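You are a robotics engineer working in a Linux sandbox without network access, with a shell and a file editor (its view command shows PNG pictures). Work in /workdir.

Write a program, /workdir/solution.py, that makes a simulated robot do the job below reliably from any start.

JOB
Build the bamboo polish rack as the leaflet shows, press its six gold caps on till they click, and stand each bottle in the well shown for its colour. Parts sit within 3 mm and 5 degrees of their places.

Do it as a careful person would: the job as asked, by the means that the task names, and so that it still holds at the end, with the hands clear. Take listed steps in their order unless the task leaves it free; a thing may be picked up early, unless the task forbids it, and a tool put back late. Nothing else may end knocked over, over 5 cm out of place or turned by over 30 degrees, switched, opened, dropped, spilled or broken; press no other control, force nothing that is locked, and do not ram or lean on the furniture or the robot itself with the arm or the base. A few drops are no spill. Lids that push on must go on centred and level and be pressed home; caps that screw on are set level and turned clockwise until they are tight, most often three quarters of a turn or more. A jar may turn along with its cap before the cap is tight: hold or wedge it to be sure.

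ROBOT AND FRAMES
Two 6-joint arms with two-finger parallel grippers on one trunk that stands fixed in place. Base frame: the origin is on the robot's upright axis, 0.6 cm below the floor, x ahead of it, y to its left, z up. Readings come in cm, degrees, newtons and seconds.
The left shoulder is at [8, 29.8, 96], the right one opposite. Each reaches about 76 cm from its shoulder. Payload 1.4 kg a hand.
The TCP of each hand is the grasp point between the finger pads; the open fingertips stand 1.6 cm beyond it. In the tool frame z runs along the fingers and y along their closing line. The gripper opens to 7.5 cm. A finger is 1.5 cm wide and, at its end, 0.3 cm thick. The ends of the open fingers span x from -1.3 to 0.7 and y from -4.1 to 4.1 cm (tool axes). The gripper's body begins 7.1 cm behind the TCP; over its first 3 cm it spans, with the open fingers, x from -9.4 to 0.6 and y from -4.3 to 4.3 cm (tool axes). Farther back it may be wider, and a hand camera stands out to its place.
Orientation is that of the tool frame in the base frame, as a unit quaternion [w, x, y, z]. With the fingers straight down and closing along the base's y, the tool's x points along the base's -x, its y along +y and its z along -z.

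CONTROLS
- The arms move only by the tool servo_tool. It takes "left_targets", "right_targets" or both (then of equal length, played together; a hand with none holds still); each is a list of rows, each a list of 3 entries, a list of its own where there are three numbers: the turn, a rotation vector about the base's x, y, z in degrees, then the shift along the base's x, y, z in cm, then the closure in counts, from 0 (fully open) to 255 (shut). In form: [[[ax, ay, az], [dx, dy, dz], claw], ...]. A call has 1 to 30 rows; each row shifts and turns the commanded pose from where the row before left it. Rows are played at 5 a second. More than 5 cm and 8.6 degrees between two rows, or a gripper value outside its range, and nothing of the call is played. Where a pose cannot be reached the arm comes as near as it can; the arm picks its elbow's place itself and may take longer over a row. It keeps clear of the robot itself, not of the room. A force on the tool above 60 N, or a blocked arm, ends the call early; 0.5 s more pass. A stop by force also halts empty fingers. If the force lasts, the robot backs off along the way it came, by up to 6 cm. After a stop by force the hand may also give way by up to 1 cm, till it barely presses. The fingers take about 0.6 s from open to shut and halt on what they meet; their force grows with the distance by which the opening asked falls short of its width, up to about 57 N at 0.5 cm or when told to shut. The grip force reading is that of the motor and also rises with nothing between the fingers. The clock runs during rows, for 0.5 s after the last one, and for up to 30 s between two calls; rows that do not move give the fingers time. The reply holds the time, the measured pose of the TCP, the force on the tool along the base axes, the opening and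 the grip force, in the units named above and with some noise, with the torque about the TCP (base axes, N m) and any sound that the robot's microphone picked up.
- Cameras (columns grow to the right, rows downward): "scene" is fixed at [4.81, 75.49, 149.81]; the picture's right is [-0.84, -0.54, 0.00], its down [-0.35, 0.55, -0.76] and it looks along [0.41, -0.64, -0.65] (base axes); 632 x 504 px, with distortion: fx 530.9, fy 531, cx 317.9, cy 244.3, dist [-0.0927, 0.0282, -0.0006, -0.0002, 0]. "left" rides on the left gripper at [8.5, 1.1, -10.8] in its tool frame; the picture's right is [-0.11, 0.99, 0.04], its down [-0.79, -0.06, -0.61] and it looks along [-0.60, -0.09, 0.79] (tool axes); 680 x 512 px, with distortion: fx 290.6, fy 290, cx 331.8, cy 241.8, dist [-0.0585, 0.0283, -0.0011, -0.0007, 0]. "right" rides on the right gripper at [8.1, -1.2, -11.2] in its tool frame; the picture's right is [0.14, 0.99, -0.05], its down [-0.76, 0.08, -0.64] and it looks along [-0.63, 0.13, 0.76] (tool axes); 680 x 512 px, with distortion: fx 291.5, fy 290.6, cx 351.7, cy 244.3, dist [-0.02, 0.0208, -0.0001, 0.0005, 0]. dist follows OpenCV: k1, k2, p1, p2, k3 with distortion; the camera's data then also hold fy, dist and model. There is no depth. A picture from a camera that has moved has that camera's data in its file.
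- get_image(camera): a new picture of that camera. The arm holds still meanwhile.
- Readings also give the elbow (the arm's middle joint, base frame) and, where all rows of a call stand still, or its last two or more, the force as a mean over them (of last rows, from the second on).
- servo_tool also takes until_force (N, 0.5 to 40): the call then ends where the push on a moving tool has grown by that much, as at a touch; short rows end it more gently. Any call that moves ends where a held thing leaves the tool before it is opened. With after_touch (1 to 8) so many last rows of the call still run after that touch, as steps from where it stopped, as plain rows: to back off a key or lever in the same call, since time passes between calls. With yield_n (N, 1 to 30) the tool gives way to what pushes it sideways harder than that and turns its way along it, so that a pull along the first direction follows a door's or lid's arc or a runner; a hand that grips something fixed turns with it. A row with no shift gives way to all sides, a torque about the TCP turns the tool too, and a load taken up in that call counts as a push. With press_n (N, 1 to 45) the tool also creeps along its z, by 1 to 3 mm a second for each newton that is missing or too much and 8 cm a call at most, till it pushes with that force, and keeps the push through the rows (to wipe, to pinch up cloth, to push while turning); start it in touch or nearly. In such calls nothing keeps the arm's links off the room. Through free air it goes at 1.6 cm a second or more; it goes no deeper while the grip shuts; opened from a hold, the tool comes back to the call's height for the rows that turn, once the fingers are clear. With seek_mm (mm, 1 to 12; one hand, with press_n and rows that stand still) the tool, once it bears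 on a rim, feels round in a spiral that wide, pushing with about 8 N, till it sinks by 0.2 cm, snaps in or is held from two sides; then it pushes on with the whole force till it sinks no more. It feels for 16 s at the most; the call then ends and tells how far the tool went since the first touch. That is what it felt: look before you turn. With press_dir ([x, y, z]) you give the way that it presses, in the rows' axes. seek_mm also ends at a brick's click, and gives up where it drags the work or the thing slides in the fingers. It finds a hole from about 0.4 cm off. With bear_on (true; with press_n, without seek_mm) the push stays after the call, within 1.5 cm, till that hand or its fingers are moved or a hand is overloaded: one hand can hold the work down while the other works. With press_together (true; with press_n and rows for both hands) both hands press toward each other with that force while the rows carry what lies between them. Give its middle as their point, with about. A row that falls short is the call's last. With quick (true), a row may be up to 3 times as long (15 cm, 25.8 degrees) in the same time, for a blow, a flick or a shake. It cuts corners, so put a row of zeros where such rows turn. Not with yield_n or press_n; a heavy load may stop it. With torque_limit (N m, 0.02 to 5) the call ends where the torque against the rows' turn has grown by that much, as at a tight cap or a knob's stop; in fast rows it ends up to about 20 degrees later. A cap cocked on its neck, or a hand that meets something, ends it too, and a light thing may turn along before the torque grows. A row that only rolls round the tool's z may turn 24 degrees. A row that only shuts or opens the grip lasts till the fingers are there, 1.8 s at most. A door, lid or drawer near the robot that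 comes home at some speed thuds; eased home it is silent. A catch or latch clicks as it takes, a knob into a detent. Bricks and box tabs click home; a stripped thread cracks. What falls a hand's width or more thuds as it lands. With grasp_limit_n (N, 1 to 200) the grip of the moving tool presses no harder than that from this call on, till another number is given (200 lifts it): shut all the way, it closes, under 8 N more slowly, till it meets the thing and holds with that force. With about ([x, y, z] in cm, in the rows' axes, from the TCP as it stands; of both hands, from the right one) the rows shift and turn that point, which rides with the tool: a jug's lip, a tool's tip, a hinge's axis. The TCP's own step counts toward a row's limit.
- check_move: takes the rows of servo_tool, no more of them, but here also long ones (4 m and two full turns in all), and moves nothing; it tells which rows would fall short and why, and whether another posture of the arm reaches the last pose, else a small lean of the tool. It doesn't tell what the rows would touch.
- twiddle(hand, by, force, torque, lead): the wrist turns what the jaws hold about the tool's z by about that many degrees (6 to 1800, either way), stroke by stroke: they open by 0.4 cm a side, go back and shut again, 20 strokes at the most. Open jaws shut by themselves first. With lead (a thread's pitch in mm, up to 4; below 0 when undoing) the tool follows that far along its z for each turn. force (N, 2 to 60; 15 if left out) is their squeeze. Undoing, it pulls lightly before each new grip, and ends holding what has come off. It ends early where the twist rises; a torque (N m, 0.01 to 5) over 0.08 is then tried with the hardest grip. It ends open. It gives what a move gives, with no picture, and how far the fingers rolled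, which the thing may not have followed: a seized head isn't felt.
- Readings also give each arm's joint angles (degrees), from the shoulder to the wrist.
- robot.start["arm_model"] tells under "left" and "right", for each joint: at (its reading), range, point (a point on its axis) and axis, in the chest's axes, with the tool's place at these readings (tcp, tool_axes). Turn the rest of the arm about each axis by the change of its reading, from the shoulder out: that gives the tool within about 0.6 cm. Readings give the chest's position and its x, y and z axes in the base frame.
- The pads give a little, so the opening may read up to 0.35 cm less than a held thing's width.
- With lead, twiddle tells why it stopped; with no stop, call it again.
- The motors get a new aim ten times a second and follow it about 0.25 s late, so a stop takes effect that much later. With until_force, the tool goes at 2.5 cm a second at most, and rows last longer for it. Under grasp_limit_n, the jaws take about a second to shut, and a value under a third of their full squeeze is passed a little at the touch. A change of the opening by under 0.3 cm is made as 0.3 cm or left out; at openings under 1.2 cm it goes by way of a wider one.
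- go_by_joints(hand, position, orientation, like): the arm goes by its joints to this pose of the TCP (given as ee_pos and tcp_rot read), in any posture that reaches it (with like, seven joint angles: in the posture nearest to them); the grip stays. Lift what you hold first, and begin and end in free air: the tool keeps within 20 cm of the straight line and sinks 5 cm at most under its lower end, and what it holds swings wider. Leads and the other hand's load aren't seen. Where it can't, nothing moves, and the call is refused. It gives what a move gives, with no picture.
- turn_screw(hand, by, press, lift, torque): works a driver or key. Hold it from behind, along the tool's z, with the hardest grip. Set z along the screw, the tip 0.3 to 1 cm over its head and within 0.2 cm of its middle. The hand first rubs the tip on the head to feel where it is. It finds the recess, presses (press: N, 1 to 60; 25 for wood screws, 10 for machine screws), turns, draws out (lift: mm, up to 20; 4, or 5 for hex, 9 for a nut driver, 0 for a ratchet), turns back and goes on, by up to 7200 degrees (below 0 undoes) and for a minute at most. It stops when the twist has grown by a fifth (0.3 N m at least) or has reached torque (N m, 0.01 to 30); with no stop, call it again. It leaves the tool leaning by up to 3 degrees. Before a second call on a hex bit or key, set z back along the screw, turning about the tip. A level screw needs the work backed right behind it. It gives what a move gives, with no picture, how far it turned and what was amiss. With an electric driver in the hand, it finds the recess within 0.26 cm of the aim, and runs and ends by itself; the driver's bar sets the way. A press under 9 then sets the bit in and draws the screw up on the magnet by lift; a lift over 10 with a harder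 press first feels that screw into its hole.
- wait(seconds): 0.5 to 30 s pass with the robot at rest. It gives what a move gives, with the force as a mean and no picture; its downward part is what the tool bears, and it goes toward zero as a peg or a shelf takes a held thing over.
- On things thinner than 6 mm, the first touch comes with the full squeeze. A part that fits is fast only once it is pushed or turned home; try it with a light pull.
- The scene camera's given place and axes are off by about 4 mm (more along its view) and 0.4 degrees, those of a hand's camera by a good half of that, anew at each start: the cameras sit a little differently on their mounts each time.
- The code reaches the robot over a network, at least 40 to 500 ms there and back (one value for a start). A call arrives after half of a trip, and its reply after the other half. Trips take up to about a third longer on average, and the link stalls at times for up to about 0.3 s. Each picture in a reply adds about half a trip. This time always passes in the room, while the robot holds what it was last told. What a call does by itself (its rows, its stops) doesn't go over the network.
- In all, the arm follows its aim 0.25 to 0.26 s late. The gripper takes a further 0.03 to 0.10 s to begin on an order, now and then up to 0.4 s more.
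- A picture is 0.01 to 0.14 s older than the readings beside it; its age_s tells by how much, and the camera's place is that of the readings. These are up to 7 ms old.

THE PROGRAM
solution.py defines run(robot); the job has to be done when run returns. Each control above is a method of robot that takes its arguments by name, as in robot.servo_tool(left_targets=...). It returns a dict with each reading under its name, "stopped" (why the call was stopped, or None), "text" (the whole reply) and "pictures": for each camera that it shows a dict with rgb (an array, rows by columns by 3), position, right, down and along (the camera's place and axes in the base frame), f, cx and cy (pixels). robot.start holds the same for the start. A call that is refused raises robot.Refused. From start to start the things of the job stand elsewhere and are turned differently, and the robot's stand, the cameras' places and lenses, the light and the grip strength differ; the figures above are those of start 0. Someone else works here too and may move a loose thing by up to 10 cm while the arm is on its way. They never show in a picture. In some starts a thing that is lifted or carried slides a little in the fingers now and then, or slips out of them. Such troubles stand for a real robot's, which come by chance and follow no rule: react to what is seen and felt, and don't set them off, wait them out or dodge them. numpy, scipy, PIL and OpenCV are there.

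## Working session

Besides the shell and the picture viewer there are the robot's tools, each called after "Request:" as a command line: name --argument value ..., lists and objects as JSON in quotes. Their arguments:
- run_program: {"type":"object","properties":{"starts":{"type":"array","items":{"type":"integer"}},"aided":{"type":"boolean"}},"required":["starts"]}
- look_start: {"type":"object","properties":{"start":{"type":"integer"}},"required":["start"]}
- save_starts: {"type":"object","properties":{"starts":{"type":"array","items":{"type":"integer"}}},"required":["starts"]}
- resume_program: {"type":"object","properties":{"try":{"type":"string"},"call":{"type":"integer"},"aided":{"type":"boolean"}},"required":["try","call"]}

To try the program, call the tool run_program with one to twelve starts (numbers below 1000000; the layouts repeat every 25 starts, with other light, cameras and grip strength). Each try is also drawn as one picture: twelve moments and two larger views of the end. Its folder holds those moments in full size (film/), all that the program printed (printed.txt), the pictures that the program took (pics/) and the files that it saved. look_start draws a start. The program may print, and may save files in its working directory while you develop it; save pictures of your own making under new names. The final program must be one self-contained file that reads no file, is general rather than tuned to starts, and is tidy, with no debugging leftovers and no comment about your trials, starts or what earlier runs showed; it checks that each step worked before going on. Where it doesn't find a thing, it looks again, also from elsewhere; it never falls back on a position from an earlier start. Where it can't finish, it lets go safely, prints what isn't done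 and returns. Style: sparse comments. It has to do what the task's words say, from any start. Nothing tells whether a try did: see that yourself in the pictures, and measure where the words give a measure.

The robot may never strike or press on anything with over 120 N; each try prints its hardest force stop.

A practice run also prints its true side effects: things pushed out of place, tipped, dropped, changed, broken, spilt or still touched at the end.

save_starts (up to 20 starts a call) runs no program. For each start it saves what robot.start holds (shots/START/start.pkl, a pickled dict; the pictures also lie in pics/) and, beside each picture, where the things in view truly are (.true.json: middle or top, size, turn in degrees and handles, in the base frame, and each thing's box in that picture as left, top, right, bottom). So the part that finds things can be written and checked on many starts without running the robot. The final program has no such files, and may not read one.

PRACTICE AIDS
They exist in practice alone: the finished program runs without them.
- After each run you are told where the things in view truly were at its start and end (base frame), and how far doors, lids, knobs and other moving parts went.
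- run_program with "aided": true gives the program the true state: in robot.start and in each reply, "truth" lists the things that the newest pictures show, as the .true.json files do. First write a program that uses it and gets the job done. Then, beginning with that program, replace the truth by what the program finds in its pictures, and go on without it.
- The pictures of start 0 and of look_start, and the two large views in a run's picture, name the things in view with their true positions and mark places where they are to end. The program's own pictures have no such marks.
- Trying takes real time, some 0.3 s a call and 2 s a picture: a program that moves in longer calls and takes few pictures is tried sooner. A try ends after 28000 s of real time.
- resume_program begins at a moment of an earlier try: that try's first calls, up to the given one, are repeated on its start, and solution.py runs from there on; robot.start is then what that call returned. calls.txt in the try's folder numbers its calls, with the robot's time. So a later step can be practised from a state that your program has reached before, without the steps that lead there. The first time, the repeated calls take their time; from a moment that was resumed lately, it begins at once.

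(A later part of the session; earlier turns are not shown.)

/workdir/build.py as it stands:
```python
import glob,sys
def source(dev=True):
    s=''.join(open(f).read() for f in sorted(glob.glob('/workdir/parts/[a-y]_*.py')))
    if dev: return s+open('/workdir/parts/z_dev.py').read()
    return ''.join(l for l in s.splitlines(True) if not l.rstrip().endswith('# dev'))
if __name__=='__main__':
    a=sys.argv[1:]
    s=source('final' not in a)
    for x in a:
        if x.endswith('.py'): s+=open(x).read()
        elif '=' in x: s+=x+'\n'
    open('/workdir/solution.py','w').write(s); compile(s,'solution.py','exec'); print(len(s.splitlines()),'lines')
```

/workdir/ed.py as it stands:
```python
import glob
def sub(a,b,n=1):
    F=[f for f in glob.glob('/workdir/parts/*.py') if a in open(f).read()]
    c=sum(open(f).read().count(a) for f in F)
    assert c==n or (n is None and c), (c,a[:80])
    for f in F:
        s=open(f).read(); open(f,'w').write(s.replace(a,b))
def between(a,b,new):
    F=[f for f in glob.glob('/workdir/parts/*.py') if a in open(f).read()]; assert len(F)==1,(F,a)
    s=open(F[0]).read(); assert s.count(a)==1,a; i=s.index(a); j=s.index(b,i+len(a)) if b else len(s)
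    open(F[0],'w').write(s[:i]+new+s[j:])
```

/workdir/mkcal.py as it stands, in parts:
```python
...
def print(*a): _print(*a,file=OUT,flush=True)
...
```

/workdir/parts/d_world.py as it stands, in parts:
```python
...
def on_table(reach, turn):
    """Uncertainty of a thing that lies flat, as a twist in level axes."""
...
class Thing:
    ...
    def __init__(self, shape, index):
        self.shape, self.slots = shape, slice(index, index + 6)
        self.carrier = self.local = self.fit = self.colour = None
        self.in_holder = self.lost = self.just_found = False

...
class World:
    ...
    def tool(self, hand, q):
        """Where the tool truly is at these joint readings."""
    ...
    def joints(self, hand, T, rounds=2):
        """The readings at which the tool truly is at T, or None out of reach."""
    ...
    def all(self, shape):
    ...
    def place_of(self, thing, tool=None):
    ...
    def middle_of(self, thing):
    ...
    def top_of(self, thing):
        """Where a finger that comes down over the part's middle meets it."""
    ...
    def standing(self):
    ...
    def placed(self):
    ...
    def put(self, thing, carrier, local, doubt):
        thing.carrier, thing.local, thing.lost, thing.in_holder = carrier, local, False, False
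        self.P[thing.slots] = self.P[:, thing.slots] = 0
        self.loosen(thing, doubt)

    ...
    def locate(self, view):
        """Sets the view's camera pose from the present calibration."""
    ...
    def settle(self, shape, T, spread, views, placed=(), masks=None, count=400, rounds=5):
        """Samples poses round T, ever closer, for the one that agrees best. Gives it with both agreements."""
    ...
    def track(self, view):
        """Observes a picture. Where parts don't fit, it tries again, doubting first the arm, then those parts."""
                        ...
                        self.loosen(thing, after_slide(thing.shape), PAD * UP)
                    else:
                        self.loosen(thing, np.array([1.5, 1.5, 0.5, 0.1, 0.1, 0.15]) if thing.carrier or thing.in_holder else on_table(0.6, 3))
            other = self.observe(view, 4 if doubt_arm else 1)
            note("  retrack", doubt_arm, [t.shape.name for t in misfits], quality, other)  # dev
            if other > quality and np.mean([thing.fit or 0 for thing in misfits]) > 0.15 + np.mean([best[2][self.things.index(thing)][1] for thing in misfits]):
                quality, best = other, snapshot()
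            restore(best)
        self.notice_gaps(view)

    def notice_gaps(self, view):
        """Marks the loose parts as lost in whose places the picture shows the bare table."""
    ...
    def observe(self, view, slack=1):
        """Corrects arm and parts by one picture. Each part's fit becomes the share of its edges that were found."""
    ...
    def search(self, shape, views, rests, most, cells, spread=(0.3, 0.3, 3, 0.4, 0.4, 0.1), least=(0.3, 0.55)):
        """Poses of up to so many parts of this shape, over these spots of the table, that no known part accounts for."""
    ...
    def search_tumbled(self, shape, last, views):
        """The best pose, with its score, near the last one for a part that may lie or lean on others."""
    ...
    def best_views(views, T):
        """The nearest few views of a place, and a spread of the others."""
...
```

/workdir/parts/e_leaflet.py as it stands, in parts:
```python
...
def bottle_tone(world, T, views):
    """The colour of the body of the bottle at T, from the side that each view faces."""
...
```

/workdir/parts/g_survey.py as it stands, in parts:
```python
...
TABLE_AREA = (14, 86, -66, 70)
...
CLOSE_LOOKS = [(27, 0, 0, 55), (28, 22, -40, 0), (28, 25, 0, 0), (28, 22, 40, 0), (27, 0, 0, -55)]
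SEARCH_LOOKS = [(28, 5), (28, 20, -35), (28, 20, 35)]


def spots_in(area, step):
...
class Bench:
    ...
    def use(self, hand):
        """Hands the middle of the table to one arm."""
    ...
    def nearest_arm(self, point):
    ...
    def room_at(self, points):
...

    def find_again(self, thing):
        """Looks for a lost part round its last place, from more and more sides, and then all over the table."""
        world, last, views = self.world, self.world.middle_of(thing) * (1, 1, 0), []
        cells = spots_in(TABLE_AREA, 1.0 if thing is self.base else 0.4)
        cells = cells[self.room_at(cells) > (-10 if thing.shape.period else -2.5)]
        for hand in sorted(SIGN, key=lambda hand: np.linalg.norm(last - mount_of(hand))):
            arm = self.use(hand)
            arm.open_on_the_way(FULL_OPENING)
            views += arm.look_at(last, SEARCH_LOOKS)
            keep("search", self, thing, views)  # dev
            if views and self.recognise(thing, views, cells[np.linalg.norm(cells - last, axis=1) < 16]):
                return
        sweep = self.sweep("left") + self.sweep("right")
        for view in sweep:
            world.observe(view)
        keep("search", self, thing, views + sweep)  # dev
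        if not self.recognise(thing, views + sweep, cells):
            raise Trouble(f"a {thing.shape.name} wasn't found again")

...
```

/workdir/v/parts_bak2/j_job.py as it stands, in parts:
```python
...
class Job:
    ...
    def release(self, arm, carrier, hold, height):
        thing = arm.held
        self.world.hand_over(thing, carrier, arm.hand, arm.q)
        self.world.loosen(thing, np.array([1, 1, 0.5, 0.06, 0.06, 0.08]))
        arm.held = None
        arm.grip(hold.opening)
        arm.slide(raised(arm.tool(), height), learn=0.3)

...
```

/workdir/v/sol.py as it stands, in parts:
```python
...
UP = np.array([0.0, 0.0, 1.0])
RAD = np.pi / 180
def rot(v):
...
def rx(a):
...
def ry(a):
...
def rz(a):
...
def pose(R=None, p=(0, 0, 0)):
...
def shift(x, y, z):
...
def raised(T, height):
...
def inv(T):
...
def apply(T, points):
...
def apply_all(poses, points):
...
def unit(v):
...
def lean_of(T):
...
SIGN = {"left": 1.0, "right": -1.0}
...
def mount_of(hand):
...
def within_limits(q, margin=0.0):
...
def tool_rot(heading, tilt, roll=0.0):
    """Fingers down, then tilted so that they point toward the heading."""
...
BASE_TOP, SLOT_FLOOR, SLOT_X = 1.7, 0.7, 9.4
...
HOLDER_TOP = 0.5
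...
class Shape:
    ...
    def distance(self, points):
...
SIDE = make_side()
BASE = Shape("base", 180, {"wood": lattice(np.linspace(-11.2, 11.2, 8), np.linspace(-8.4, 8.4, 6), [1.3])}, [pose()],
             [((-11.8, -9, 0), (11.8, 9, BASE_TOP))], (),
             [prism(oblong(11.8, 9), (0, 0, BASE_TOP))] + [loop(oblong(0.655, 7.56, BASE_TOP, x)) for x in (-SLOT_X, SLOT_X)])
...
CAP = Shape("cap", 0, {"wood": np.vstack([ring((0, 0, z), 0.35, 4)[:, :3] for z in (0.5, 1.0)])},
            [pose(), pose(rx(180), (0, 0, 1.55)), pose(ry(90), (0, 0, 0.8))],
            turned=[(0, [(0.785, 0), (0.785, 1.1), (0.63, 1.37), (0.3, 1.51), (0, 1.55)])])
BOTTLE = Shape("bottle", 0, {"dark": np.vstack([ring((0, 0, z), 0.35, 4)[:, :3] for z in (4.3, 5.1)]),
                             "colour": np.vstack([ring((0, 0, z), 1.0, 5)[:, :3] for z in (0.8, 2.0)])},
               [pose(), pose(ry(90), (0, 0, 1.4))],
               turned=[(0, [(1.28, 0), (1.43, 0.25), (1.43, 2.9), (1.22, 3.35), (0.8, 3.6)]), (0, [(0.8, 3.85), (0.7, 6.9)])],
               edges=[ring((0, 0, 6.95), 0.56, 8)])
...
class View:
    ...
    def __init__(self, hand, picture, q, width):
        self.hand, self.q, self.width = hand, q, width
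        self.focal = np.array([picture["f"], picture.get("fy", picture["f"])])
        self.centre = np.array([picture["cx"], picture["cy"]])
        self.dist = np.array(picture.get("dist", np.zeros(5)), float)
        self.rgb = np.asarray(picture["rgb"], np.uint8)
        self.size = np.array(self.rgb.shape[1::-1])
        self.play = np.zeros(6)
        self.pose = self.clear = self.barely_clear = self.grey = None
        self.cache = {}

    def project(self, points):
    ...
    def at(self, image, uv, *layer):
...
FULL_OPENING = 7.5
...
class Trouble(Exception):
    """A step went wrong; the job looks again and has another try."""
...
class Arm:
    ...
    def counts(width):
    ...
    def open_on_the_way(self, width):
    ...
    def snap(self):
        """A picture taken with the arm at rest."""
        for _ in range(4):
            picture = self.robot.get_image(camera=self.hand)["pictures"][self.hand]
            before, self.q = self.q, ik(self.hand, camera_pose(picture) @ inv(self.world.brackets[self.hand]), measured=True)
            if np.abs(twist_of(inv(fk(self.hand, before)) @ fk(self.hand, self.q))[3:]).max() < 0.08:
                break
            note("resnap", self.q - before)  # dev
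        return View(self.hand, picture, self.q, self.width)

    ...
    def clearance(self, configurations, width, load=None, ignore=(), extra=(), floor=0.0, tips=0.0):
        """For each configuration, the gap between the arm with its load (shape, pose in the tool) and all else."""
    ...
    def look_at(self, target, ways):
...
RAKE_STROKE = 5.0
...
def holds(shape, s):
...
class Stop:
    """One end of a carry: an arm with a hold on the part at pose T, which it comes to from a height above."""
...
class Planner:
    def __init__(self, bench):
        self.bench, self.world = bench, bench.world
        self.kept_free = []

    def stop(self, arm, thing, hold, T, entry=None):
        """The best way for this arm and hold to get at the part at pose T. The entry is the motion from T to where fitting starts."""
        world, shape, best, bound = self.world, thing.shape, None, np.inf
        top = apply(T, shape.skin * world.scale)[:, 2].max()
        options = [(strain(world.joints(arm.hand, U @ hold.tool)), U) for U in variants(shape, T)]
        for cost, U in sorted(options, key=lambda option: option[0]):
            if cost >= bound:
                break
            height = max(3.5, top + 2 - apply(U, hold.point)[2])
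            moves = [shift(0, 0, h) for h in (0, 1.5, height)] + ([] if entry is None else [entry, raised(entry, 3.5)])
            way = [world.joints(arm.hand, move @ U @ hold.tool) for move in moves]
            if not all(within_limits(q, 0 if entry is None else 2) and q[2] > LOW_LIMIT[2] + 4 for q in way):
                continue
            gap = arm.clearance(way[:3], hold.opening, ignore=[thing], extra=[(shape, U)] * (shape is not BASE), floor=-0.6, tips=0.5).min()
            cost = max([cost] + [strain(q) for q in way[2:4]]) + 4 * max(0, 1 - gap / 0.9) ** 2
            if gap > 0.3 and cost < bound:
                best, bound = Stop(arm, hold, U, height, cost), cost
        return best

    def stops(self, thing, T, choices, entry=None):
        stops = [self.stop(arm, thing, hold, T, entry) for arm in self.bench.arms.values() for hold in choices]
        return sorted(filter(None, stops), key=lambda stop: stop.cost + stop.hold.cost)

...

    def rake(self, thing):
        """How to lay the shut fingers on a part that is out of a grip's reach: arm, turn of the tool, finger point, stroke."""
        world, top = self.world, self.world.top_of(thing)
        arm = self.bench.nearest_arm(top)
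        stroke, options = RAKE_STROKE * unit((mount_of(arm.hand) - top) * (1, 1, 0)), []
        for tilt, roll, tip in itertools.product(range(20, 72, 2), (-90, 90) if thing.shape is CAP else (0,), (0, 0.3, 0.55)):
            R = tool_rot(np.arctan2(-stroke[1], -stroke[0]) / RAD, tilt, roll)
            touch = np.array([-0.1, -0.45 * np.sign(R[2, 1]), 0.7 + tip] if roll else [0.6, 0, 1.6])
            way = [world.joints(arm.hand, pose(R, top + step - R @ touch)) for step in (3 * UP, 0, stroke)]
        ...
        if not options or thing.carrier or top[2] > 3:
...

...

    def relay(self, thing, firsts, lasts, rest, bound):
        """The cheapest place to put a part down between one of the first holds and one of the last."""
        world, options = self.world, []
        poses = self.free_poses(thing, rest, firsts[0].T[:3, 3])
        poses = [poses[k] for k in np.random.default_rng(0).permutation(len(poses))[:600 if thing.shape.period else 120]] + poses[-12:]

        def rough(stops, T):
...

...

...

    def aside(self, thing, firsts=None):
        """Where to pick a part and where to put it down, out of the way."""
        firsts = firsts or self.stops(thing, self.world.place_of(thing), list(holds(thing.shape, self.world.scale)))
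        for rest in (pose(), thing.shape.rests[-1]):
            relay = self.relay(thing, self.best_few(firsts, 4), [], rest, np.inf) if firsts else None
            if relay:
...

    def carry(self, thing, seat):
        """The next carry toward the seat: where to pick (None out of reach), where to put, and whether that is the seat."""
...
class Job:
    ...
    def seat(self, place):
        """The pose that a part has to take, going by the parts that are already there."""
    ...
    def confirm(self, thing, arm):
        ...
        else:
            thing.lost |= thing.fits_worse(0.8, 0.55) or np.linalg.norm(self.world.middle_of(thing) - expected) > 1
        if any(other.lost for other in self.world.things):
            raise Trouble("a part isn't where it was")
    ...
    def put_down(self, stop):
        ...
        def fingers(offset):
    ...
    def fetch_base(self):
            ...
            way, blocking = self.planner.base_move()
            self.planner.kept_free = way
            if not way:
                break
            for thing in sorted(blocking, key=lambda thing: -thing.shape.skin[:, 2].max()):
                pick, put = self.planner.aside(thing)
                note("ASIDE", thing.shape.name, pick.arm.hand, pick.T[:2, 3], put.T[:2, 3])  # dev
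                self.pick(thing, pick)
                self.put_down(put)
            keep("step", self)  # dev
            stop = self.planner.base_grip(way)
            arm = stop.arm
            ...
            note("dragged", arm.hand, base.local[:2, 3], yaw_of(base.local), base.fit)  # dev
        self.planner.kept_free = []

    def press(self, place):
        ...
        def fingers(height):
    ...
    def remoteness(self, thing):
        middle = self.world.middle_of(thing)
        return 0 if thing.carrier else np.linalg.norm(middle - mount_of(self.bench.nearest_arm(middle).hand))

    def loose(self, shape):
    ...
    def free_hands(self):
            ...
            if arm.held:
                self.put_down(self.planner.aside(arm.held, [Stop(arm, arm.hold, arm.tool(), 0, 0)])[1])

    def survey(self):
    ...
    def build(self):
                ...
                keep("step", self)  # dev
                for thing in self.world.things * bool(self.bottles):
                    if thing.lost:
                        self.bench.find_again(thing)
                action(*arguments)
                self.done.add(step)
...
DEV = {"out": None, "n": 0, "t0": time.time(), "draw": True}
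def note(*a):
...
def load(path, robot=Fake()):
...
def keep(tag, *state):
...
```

```bash
cd /workdir && cat > e1.py <<'E'
from ed import *
sub("self.in_holder = self.lost = self.just_found = False","self.in_holder = self.lost = self.missed = self.just_found = False")
sub("        thing.carrier, thing.local, thing.lost, thing.in_holder = carrier, local, False, False\n",
    "        thing.carrier, thing.local = carrier, local\n        thing.lost = thing.missed = thing.in_holder = False\n")
sub("        self.cache = {}\n","        self.cache, self.fits = {}, {}\n")
sub("        self.notice_gaps(view)\n","        view.fits = {thing: thing.fit for thing in self.things if thing.fit is not None}\n        self.notice_gaps(view)\n")
sub("SEARCH_LOOKS = [(28, 5), (28, 20, -35), (28, 20, 35)]\n","SEARCH_LOOKS = [(28, 5), (28, 20, -35), (28, 20, 35)]\nCAP_LOOKS = [(19, 15, -40), (19, 15, 40), (19, 15)]\n")
between("    def find_again(self, thing):",None,'''    def find_lost(self):
        for thing in 2 * self.world.things:
            if thing.lost and (thing is self.base or not thing.missed):
                self.find_again(thing)

    def find_again(self, thing):
        """Looks for a lost part round its last place, from more and more sides, and then all over the table."""
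        world, last, views = self.world, self.world.middle_of(thing) * (1, 1, 0.3), []
        cells = spots_in(TABLE_AREA, 1.0 if thing is self.base else 0.4)
        cells = cells[self.room_at(cells) > (-10 if thing.shape.period else -2.5)]
        for hand in sorted(SIGN, key=lambda hand: np.linalg.norm(last - mount_of(hand))):
            arm = self.use(hand)
            arm.open_on_the_way(FULL_OPENING)
            fresh = arm.look_at(last, CLOSE_LOOKS if thing.missed else SEARCH_LOOKS)
            views += fresh
            self.notice_knocks(last, fresh)
            keep("search", self, thing, views)  # dev
            if fresh and self.recognise(thing, views, cells[np.linalg.norm(cells - last, axis=1) < 18]):
                return
        sweep = self.sweep("left", 6 * thing.missed) + self.sweep("right", 6 * thing.missed)
        for view in sweep:
            world.observe(view)
        keep("search", self, thing, views + sweep)  # dev
        if not self.recognise(thing, views + sweep, cells):
            thing.missed = True
            raise Trouble(f"a {thing.shape.name} wasn't found again")

    def notice_knocks(self, spot, views):
        """Marks the loose parts near a spot as lost that fit none of these views."""
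        for thing in self.world.standing():
            fits = [view.fits[thing] for view in views if thing in view.fits]
            if not thing.carrier and thing is not self.base and len(fits) > 1:
                near = np.linalg.norm(self.world.middle_of(thing) - spot) < 15
                thing.lost = near and max(fits) < (0.5 if thing.shape.period else 0.35)

    def recognise(self, thing, views, cells):
        world, shape, s = self.world, thing.shape, self.world.scale
        for view in views:
            world.locate(view)
        found = world.search(shape, views, shape.rests, 3 if shape is BOTTLE else 1, cells, least=(0.3, 0.5))
        for view in views[:6] * (shape is CAP):
            found = found or world.search(shape, [view], shape.rests, 1, cells, least=(0.6, 0.7))
        best, tumbled = max([score for _, score in found], default=0.9), []
        if shape is not BASE and best < 1.2:
            last = world.place_of(thing)
            tumbled = world.search_tumbled(shape, last, world.best_views(views, last)[:4])
            note("refound tumbled?", best, [(T[:3, 3], round(lean_of(T)), round(score, 2)) for T, score in tumbled])  # dev
            tumbled = [(T, score) for T, score in tumbled if score > best + 0.1]
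        for T, _ in tumbled or found:
            owner, tone = thing, bottle_tone(world, T, views) if shape is BOTTLE else None
            if tone is not None:
                owner = min(world.all(BOTTLE), key=lambda other: np.linalg.norm((other.colour - tone) * (1, 1, 0.4)) - 0.3 * other.lost)
            if owner.carrier and not owner.lost:
                continue
            note("refound", shape.name, world.things.index(owner), world.middle_of(owner), T[:3, 3], lean_of(T), _)  # dev
            if tumbled:
                world.put(owner, None, T, np.array([1.5, 1.5, 1.5, 0.15, 0.15, 0.15]))
            else:
                in_holder = shape is SIDE and lean_of(T) < 20 and T[2, 3] > HOLDER_TOP / 2
                T = raised(T, in_holder * HOLDER_TOP * s - apply(T, shape.skin * s)[:, 2].min())
                world.put(owner, None, T @ pose(rz(180 * (shape is BASE and T[0, 1] < 0))), on_table(0.3, 2) + (1, 1, 0, 0, 0, 0.05))
                owner.in_holder = in_holder
            owner.just_found = True
            for view in world.best_views(views, T)[:3]:
                world.track(view)
        if shape is CAP and not thing.lost:
            self.examine(thing)
        return not thing.lost

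    def examine(self, cap):
        """Tells from close by whether a cap stands, lies or is upside down."""
        world, middle = self.world, self.world.middle_of(cap)
        arm = self.use(self.nearest_arm(middle).hand)
        arm.open_on_the_way(FULL_OPENING)
        views = arm.look_at(middle, CAP_LOOKS)
        keep("examine", self, cap, views)  # dev
        if cap.lost or not views:
            return
        middle, cap.lost = world.middle_of(cap), True
        turns = [np.eye(3), rx(180)] + [rz(yaw) @ ry(90) for yaw in range(0, 360, 15)]
        poses = [pose(R, middle - R @ CAP.middle * world.scale) for R in turns]
        spread = np.diag([0, 0, 0, 0.1, 0.1, 0.1]) ** 2
        scores = [np.mean([world.settle(CAP, T, spread, [view], world.placed(), count=160, rounds=4)[2] for view in views]) for T in poses]
        note("refound posture", np.array(scores[:2]), max(scores[2:]), np.argmax(scores[2:]) * 15)  # dev
        scores[0] += 0.02
        world.put(cap, None, poses[np.argmax(scores)], np.array([1, 1, 8, 0.15, 0.15, 0.06]))
        for view in views:
            world.observe(view)
''')
sub('''            [pose(), pose(rx(180), (0, 0, 1.55)), pose(ry(90), (0, 0, 0.8))],
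            turned''','''            [pose()], turned''')
sub('''                for thing in self.world.things * bool(self.bottles):
                    if thing.lost:
                        self.bench.find_again(thing)
''','''                if self.bottles:
                    self.bench.find_lost()
''')
sub("if any(other.lost for other in self.world.things):","if any(other.lost and not other.missed for other in self.world.things):")
sub('''        for _ in range(4):
            pick, put, final = self.planner.carry(thing, self.seat(place))
            if not pick:
                self.rake(thing)
                continue
''','''        for _ in range(5):
            if thing.lost:
                self.bench.find_again(thing)
            pick, put, final = self.planner.carry(thing, self.seat(place))
            if not pick:
                self.make_room(thing)
                continue
''')
sub('''        middle = self.world.middle_of(thing)
        return 0 if thing.carrier else np.linalg.norm(middle - mount_of(self.bench.nearest_arm(middle).hand))
''','''        """Low for the parts to take first: those on the rack or on top of others, then the near ones."""
        middle = self.world.middle_of(thing)
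        return np.linalg.norm(middle - mount_of(self.bench.nearest_arm(middle).hand)) + 200 * thing.lost - 100 * self.lies_on_rack(thing)

    def lies_on_rack(self, thing):
        points = apply(inv(self.bench.base.local) @ self.world.place_of(thing), thing.shape.skin * self.world.scale)
        return BASE.distance(points / self.world.scale * (1, 1, 0)).min() <= 0
''')
sub("those on the rack or on top of others,","those on the rack,")
sub('''    def rake(self, thing):
        """Draws a far part nearer with the shut fingers."""
''','''    def move_aside(self, thing, kept_free):
        pick, put = self.planner.aside(thing, kept_free=kept_free)
        note("ASIDE", thing.shape.name, pick.arm.hand, pick.T[:2, 3], put.T[:2, 3])  # dev
        self.pick(thing, pick)
        self.put_down(put)

    def make_room(self, thing):
        """Deals with a part that no grip gets at."""
        obstacle = self.planner.obstacle(thing)
        if obstacle:
            self.move_aside(obstacle, [shift(*self.world.middle_of(thing)[:2], 0)])
        else:
            self.rake(thing)

    def rake(self, thing):
        """Draws a part nearer or into the open with the shut fingers."""
''')
between("            self.planner.kept_free = way\n","            keep(\"step\", self)  # dev\n            stop = self.planner.base_grip",'''            if not way:
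                break
            for thing in sorted(blocking, key=lambda thing: -thing.shape.skin[:, 2].max()):
                self.move_aside(thing, way)
''')
sub("        self.planner.kept_free = []\n","")
sub("        self.kept_free = []\n","")
sub("def stop(self, arm, thing, hold, T, entry=None):","def stop(self, arm, thing, hold, T, entry=None, ignore=()):")
sub("hold.opening, ignore=[thing], extra","hold.opening, ignore=[thing, *ignore], extra")
sub('''    def stops(self, thing, T, choices, entry=None):
        stops = [self.stop(arm, thing, hold, T, entry) for''','''    def stops(self, thing, T, choices, entry=None, ignore=()):
        stops = [self.stop(arm, thing, hold, T, entry, ignore) for''')
between('''    def rake(self, thing):
        """How to lay''',"    def relay(self",'''    def obstacle(self, thing):
        """The nearest loose part that can be moved, if it is loose parts that keep the hands from a thing."""
        world, T, s = self.world, self.world.place_of(thing), self.world.scale
        loose = [other for other in world.standing() if other not in (thing, self.bench.base) and not other.carrier]
        loose.sort(key=lambda other: thing.shape.distance(apply(inv(T) @ other.local, other.shape.skin * s) / s).min())
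        if self.stops(thing, T, list(holds(thing.shape, s)), ignore=loose[:3]):
            for other in loose[:3]:
                if self.stops(other, other.local, list(holds(other.shape, s))):
                    return other
        return None

    def rake(self, thing):
        """How to lay the shut fingers on a part that no grip gets at: arm, turn of the tool, finger point, stroke."""
        world, top, is_cap = self.world, self.world.top_of(thing), thing.shape is CAP
        arm = self.bench.nearest_arm(top)
        offset, options = (top - mount_of(arm.hand)) * (1, 1, 0), []
        strokes = np.array([rz(turn) @ unit(offset) * -RAKE_STROKE for turn in ((0,) if is_cap else range(0, 360, 30))])
        room = np.min([self.room_for(thing, np.array([shift(*share * stroke) @ world.place_of(thing) for stroke in strokes])) / share
                       for share in (0.3, 1)], 0)
        stroke = strokes[np.argmin(np.abs(np.linalg.norm(offset + strokes, axis=1) - 38) ** 2 / 80 - np.minimum(room, 4))]
        for tilt, roll, tip in itertools.product(range(0, 72, 2), *(((-90, 90), (0, 0.3, 0.55)) if is_cap else ([0], [0]))):
            R = tool_rot(np.arctan2(offset[1], offset[0]) / RAD, tilt, roll)
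            touch = np.array([-0.1, -0.45 * np.sign(R[2, 1]), 0.7 + tip] if roll else [0.6, 0, 1.6])
            way = [world.joints(arm.hand, pose(R, top + step - R @ touch)) for step in (3 * UP, 0, stroke)]
            if all(within_limits(q, -2) for q in way) and arm.clearance(way, 0, ignore=[thing], tips=0.5).min() > 0.3:
                options.append((min(5, max(map(strain, way))) + ((tilt - (62 if roll else 30)) / 12) ** 2 + 3 * tip, R, touch))
        if not options or thing.carrier or thing.in_holder:
            raise Trouble(f"a {thing.shape.name} can't be reached")
        return arm, *min(options, key=lambda option: option[0])[1:], stroke

    def room_for(self, thing, poses, kept_free=()):
        """For each pose, the gap between a part's footprint and all else on the table."""
        skin, s = thing.shape.skin, self.world.scale
        points = apply_all(poses, skin[::1 + len(skin) // 40] * s).reshape(-1, 3) * (1, 1, 0) + 0.6 * UP
        room = self.bench.room_at(points) - 1
        for other in self.world.standing():
            if other is not thing and not other.carrier:
                room = np.minimum(room, other.shape.distance(apply(inv(other.local), points) / s) * s)
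        for T in kept_free:
            room = np.minimum(room, BASE.distance(apply(inv(T), points) / s) * s - 2)
        return room.reshape(len(poses), -1).min(1)

    def free_poses(self, thing, rest, origin, kept_free):
        """Poses on the table or the bare base where a part can be put down, each with a cost for being cramped or far off."""
        shape, s = thing.shape, self.world.scale
        rest = pose(rest[:3, :3], rest[:3, 3] * s)
        period = shape.period if abs(rest[2, 2]) > 0.9 else 360
        poses = np.array([shift(*spot) @ pose(rz(yaw)) @ rest for spot in spots_in((22, 62, -36, 42), 2.0)
                          for yaw in range(0, period or 1, 30)])
        found = [(T, max(0, 4 - gap) / 3 + np.linalg.norm(T[:3, 3] - origin) / 30)
                 for T, gap in zip(poses, self.room_for(thing, poses, kept_free)) if gap > 1.2]
        if shape is SIDE and not kept_free:
            found += [(self.bench.base.local @ pose(rz(yaw), (x, 0, BASE_TOP * s)) @ rest, 1.0)
                      for x in (-2, 2) for yaw in (-30, 0, 30, 150, 180, 210)]
        return found

''')
sub("def relay(self, thing, firsts, lasts, rest, bound):","def relay(self, thing, firsts, lasts, rest, bound, kept_free=()):")
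sub("self.free_poses(thing, rest, firsts[0].T[:3, 3])","self.free_poses(thing, rest, firsts[0].T[:3, 3], kept_free)")
sub('''def aside(self, thing, firsts=None):
        """Where to pick a part and where to put it down, out of the way."""''','''def aside(self, thing, firsts=None, kept_free=()):
        """Where to pick a part and where to put it down, leaving room for the base at each pose that is kept free."""''')
sub("[], rest, np.inf) if firsts","[], rest, np.inf, kept_free) if firsts")
sub('''                self.put_down(self.planner.aside(arm.held, [Stop(arm, arm.hold, arm.tool(), 0, 0)])[1])
''','''                thing = arm.held
                self.put_down(self.planner.aside(thing, [Stop(arm, arm.hold, arm.tool(), 0, 0)])[1])
                thing.lost = True
''')
E
python3 e1.py; sed -i '/kept_free/d' x_job.py; cat > x_drop.py <<'E'
DROP = None; DROPP = 0.35; DROPMAX = 5
_send = Arm.send
def send(self, rows):
    if 'rng' not in DEV:
        seed = int(abs(self.robot.start['left_ee_pos'][0] * 100 + self.robot.start['right_ee_pos'][1] * 1e4)) + DEV['n']
        DEV['rng'] = np.random.default_rng(seed); DEV['drops'] = 0; DEV['lastdrop'] = []
        DEV['kinds'] = DROP or [('side', 'cap', 'bottle'), ('shelf', 'cap', 'bottle'), ('cap', 'bottle'), ('bottle',)][DEV['rng'].integers(4)]
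    rng = DEV['rng']
    far = np.linalg.norm(np.sum([r[1] for r in rows], 0)) > 8
    if self.held and far and 5 < len(rows) < 30 and self.held.shape.name in DEV['kinds'] and self.held not in DEV['lastdrop'] \
            and DEV['drops'] < DROPMAX and rng.random() < DROPP * (1.5 if self.held.shape.period else 1):
        DEV['drops'] += 1; DEV['lastdrop'].append(self.held)
        k = rng.integers(0, len(rows))
        rows = [[a, d, c if i < k else self.counts(self.hold.width + 1.5)] for i, (a, d, c) in enumerate(rows + [[[0, 0, 0], [0, 0, 0], 0]] * 3)][:k + 3]
        _send(self, rows + [[[0, 0, 0], [0, 0, 3], rows[-1][2]]] + [[[0, 0, 0], [0, 0, 0], 255]] * 5)
        self.command = DEV['cmd'][self.hand]; self.aim = self.q
        near = sorted([t for t in self.reply.get('truth') or [] if self.held.shape.name in t['name']], key=lambda t: np.linalg.norm(np.array(t['centre'][:2]) - self.tool()[:2, 3]) - t['tilt'])[:1]
        note('TEXT DROP', self.held.shape.name, self.tool()[:3, 3], [(t['centre'], t['tilt']) for t in near])
        raise Trouble('dropped')
    return _send(self, rows)
def tracked(self, rows, inner=_send):
    T = DEV.setdefault('cmd', {}).get(self.hand)
    if T is None:
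        T = self.command
    else:
        for a, d, c in rows: T = pose(rot(a) @ T[:3, :3], T[:3, 3] + d)
    DEV['cmd'][self.hand] = T
    try: inner(self, rows)
    except Trouble: DEV['cmd'][self.hand] = self.command; raise
_send = tracked
Arm.send = send
E
python3 build.py x_job.py x_drop.py; cat v/t45.txt | awk '{printf "%s:%s,%s,%s,%s ", substr($1,6),$2,$3,$4,$5}'; cat > t42.py <<'E'
from lib import *
b,thing,views=load('runs/047_start51/state/104_search.pkl'); w=b.world
for t in w.things: t.missed=False
w.things[5].lost=True
cells=spots_in(TABLE_AREA,.4); cells=cells[np.linalg.norm(cells-w.middle_of(thing),axis=1)<18]
for t in (thing,w.things[5]): print(b.recognise(t,views,cells))
j=load(glob.glob('runs/047_start51/state/*end.pkl')[0])[0]; j.bench=b; j.world=w; j.planner=Planner(b)
for t in (thing,w.things[5]):
    a,c,f=j.planner.carry(t,j.seat((SIDE,1))); print(j.remoteness(t), a and (a.arm.hand,a.hold.point,180-lean_of(a.hold.tool),a.cost,c.T[:3,3],f), a or j.planner.obstacle(t)); t.lost=True
print(j.planner.rake(w.things[1])[2:])
E
python3 t42.py
```

```text
2484 lines
043_start0:True,6,6,0.16 043_start3:True,6,6,0.16 044_start18:True,6,6,0.33 044_start19:True,6,6,0.36 044_start3:True,6,6,0.14 [0] refound tumbled? 0.9 [(array([48.77, 27.93,  1.33]), 47, np.float64(1.29))]
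[0] refound side 4 [48.97 28.59 11.63] [48.77 27.93  1.33] 47.07 1.29
True
[0] refound tumbled? 1.04 [(array([53.97, 29.83,  0.51]), 15, np.float64(1.28))]
[0] refound side 5 [54.01 29.77  5.24] [53.97 29.83  0.51] 14.69 1.28
True
102.41715696808623 ('left', array([0.  , 4.82, 6.22]), np.float64(60.000000000000014), np.float64(0.19332496906756927), array([44., 22.,  0.]), False) <sol.Stop object at 0x7fd8fa7e4cd0>
103.35976478168091 ('left', array([0.  , 4.82, 6.22]), np.float64(30.0), np.float64(0.21836698572603402), array([40., 32.,  0.]), False) <sol.Stop object at 0x7fd9149cd240>
(array([0.6, 0. , 1.6]), array([ 0.74, -4.94, -0.  ]))
```

```bash
cd /workdir && cat v/t45.txt | tail -40 && wc -l parts/*.py
```

```text
runs/043_start0 True 6 6 0.16
runs/043_start3 True 6 6 0.16
runs/044_start18 True 6 6 0.33
runs/044_start19 True 6 6 0.36
runs/044_start3 True 6 6 0.14
runs/044_start5 True 6 6 0.31
runs/046_start30 True 6 6 0.21
runs/046_start43 True 6 6 0.18
runs/046_start44 True 6 6 0.19
   217 parts/a_math.py
   135 parts/b_shapes.py
   125 parts/c_view.py
   520 parts/d_world.py
   103 parts/e_leaflet.py
   239 parts/f_arm.py
   271 parts/g_survey.py
   258 parts/h_plan.py
   104 parts/i_fit.py
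   391 parts/j_job.py
    75 parts/z_dev.py
  2438 total
```

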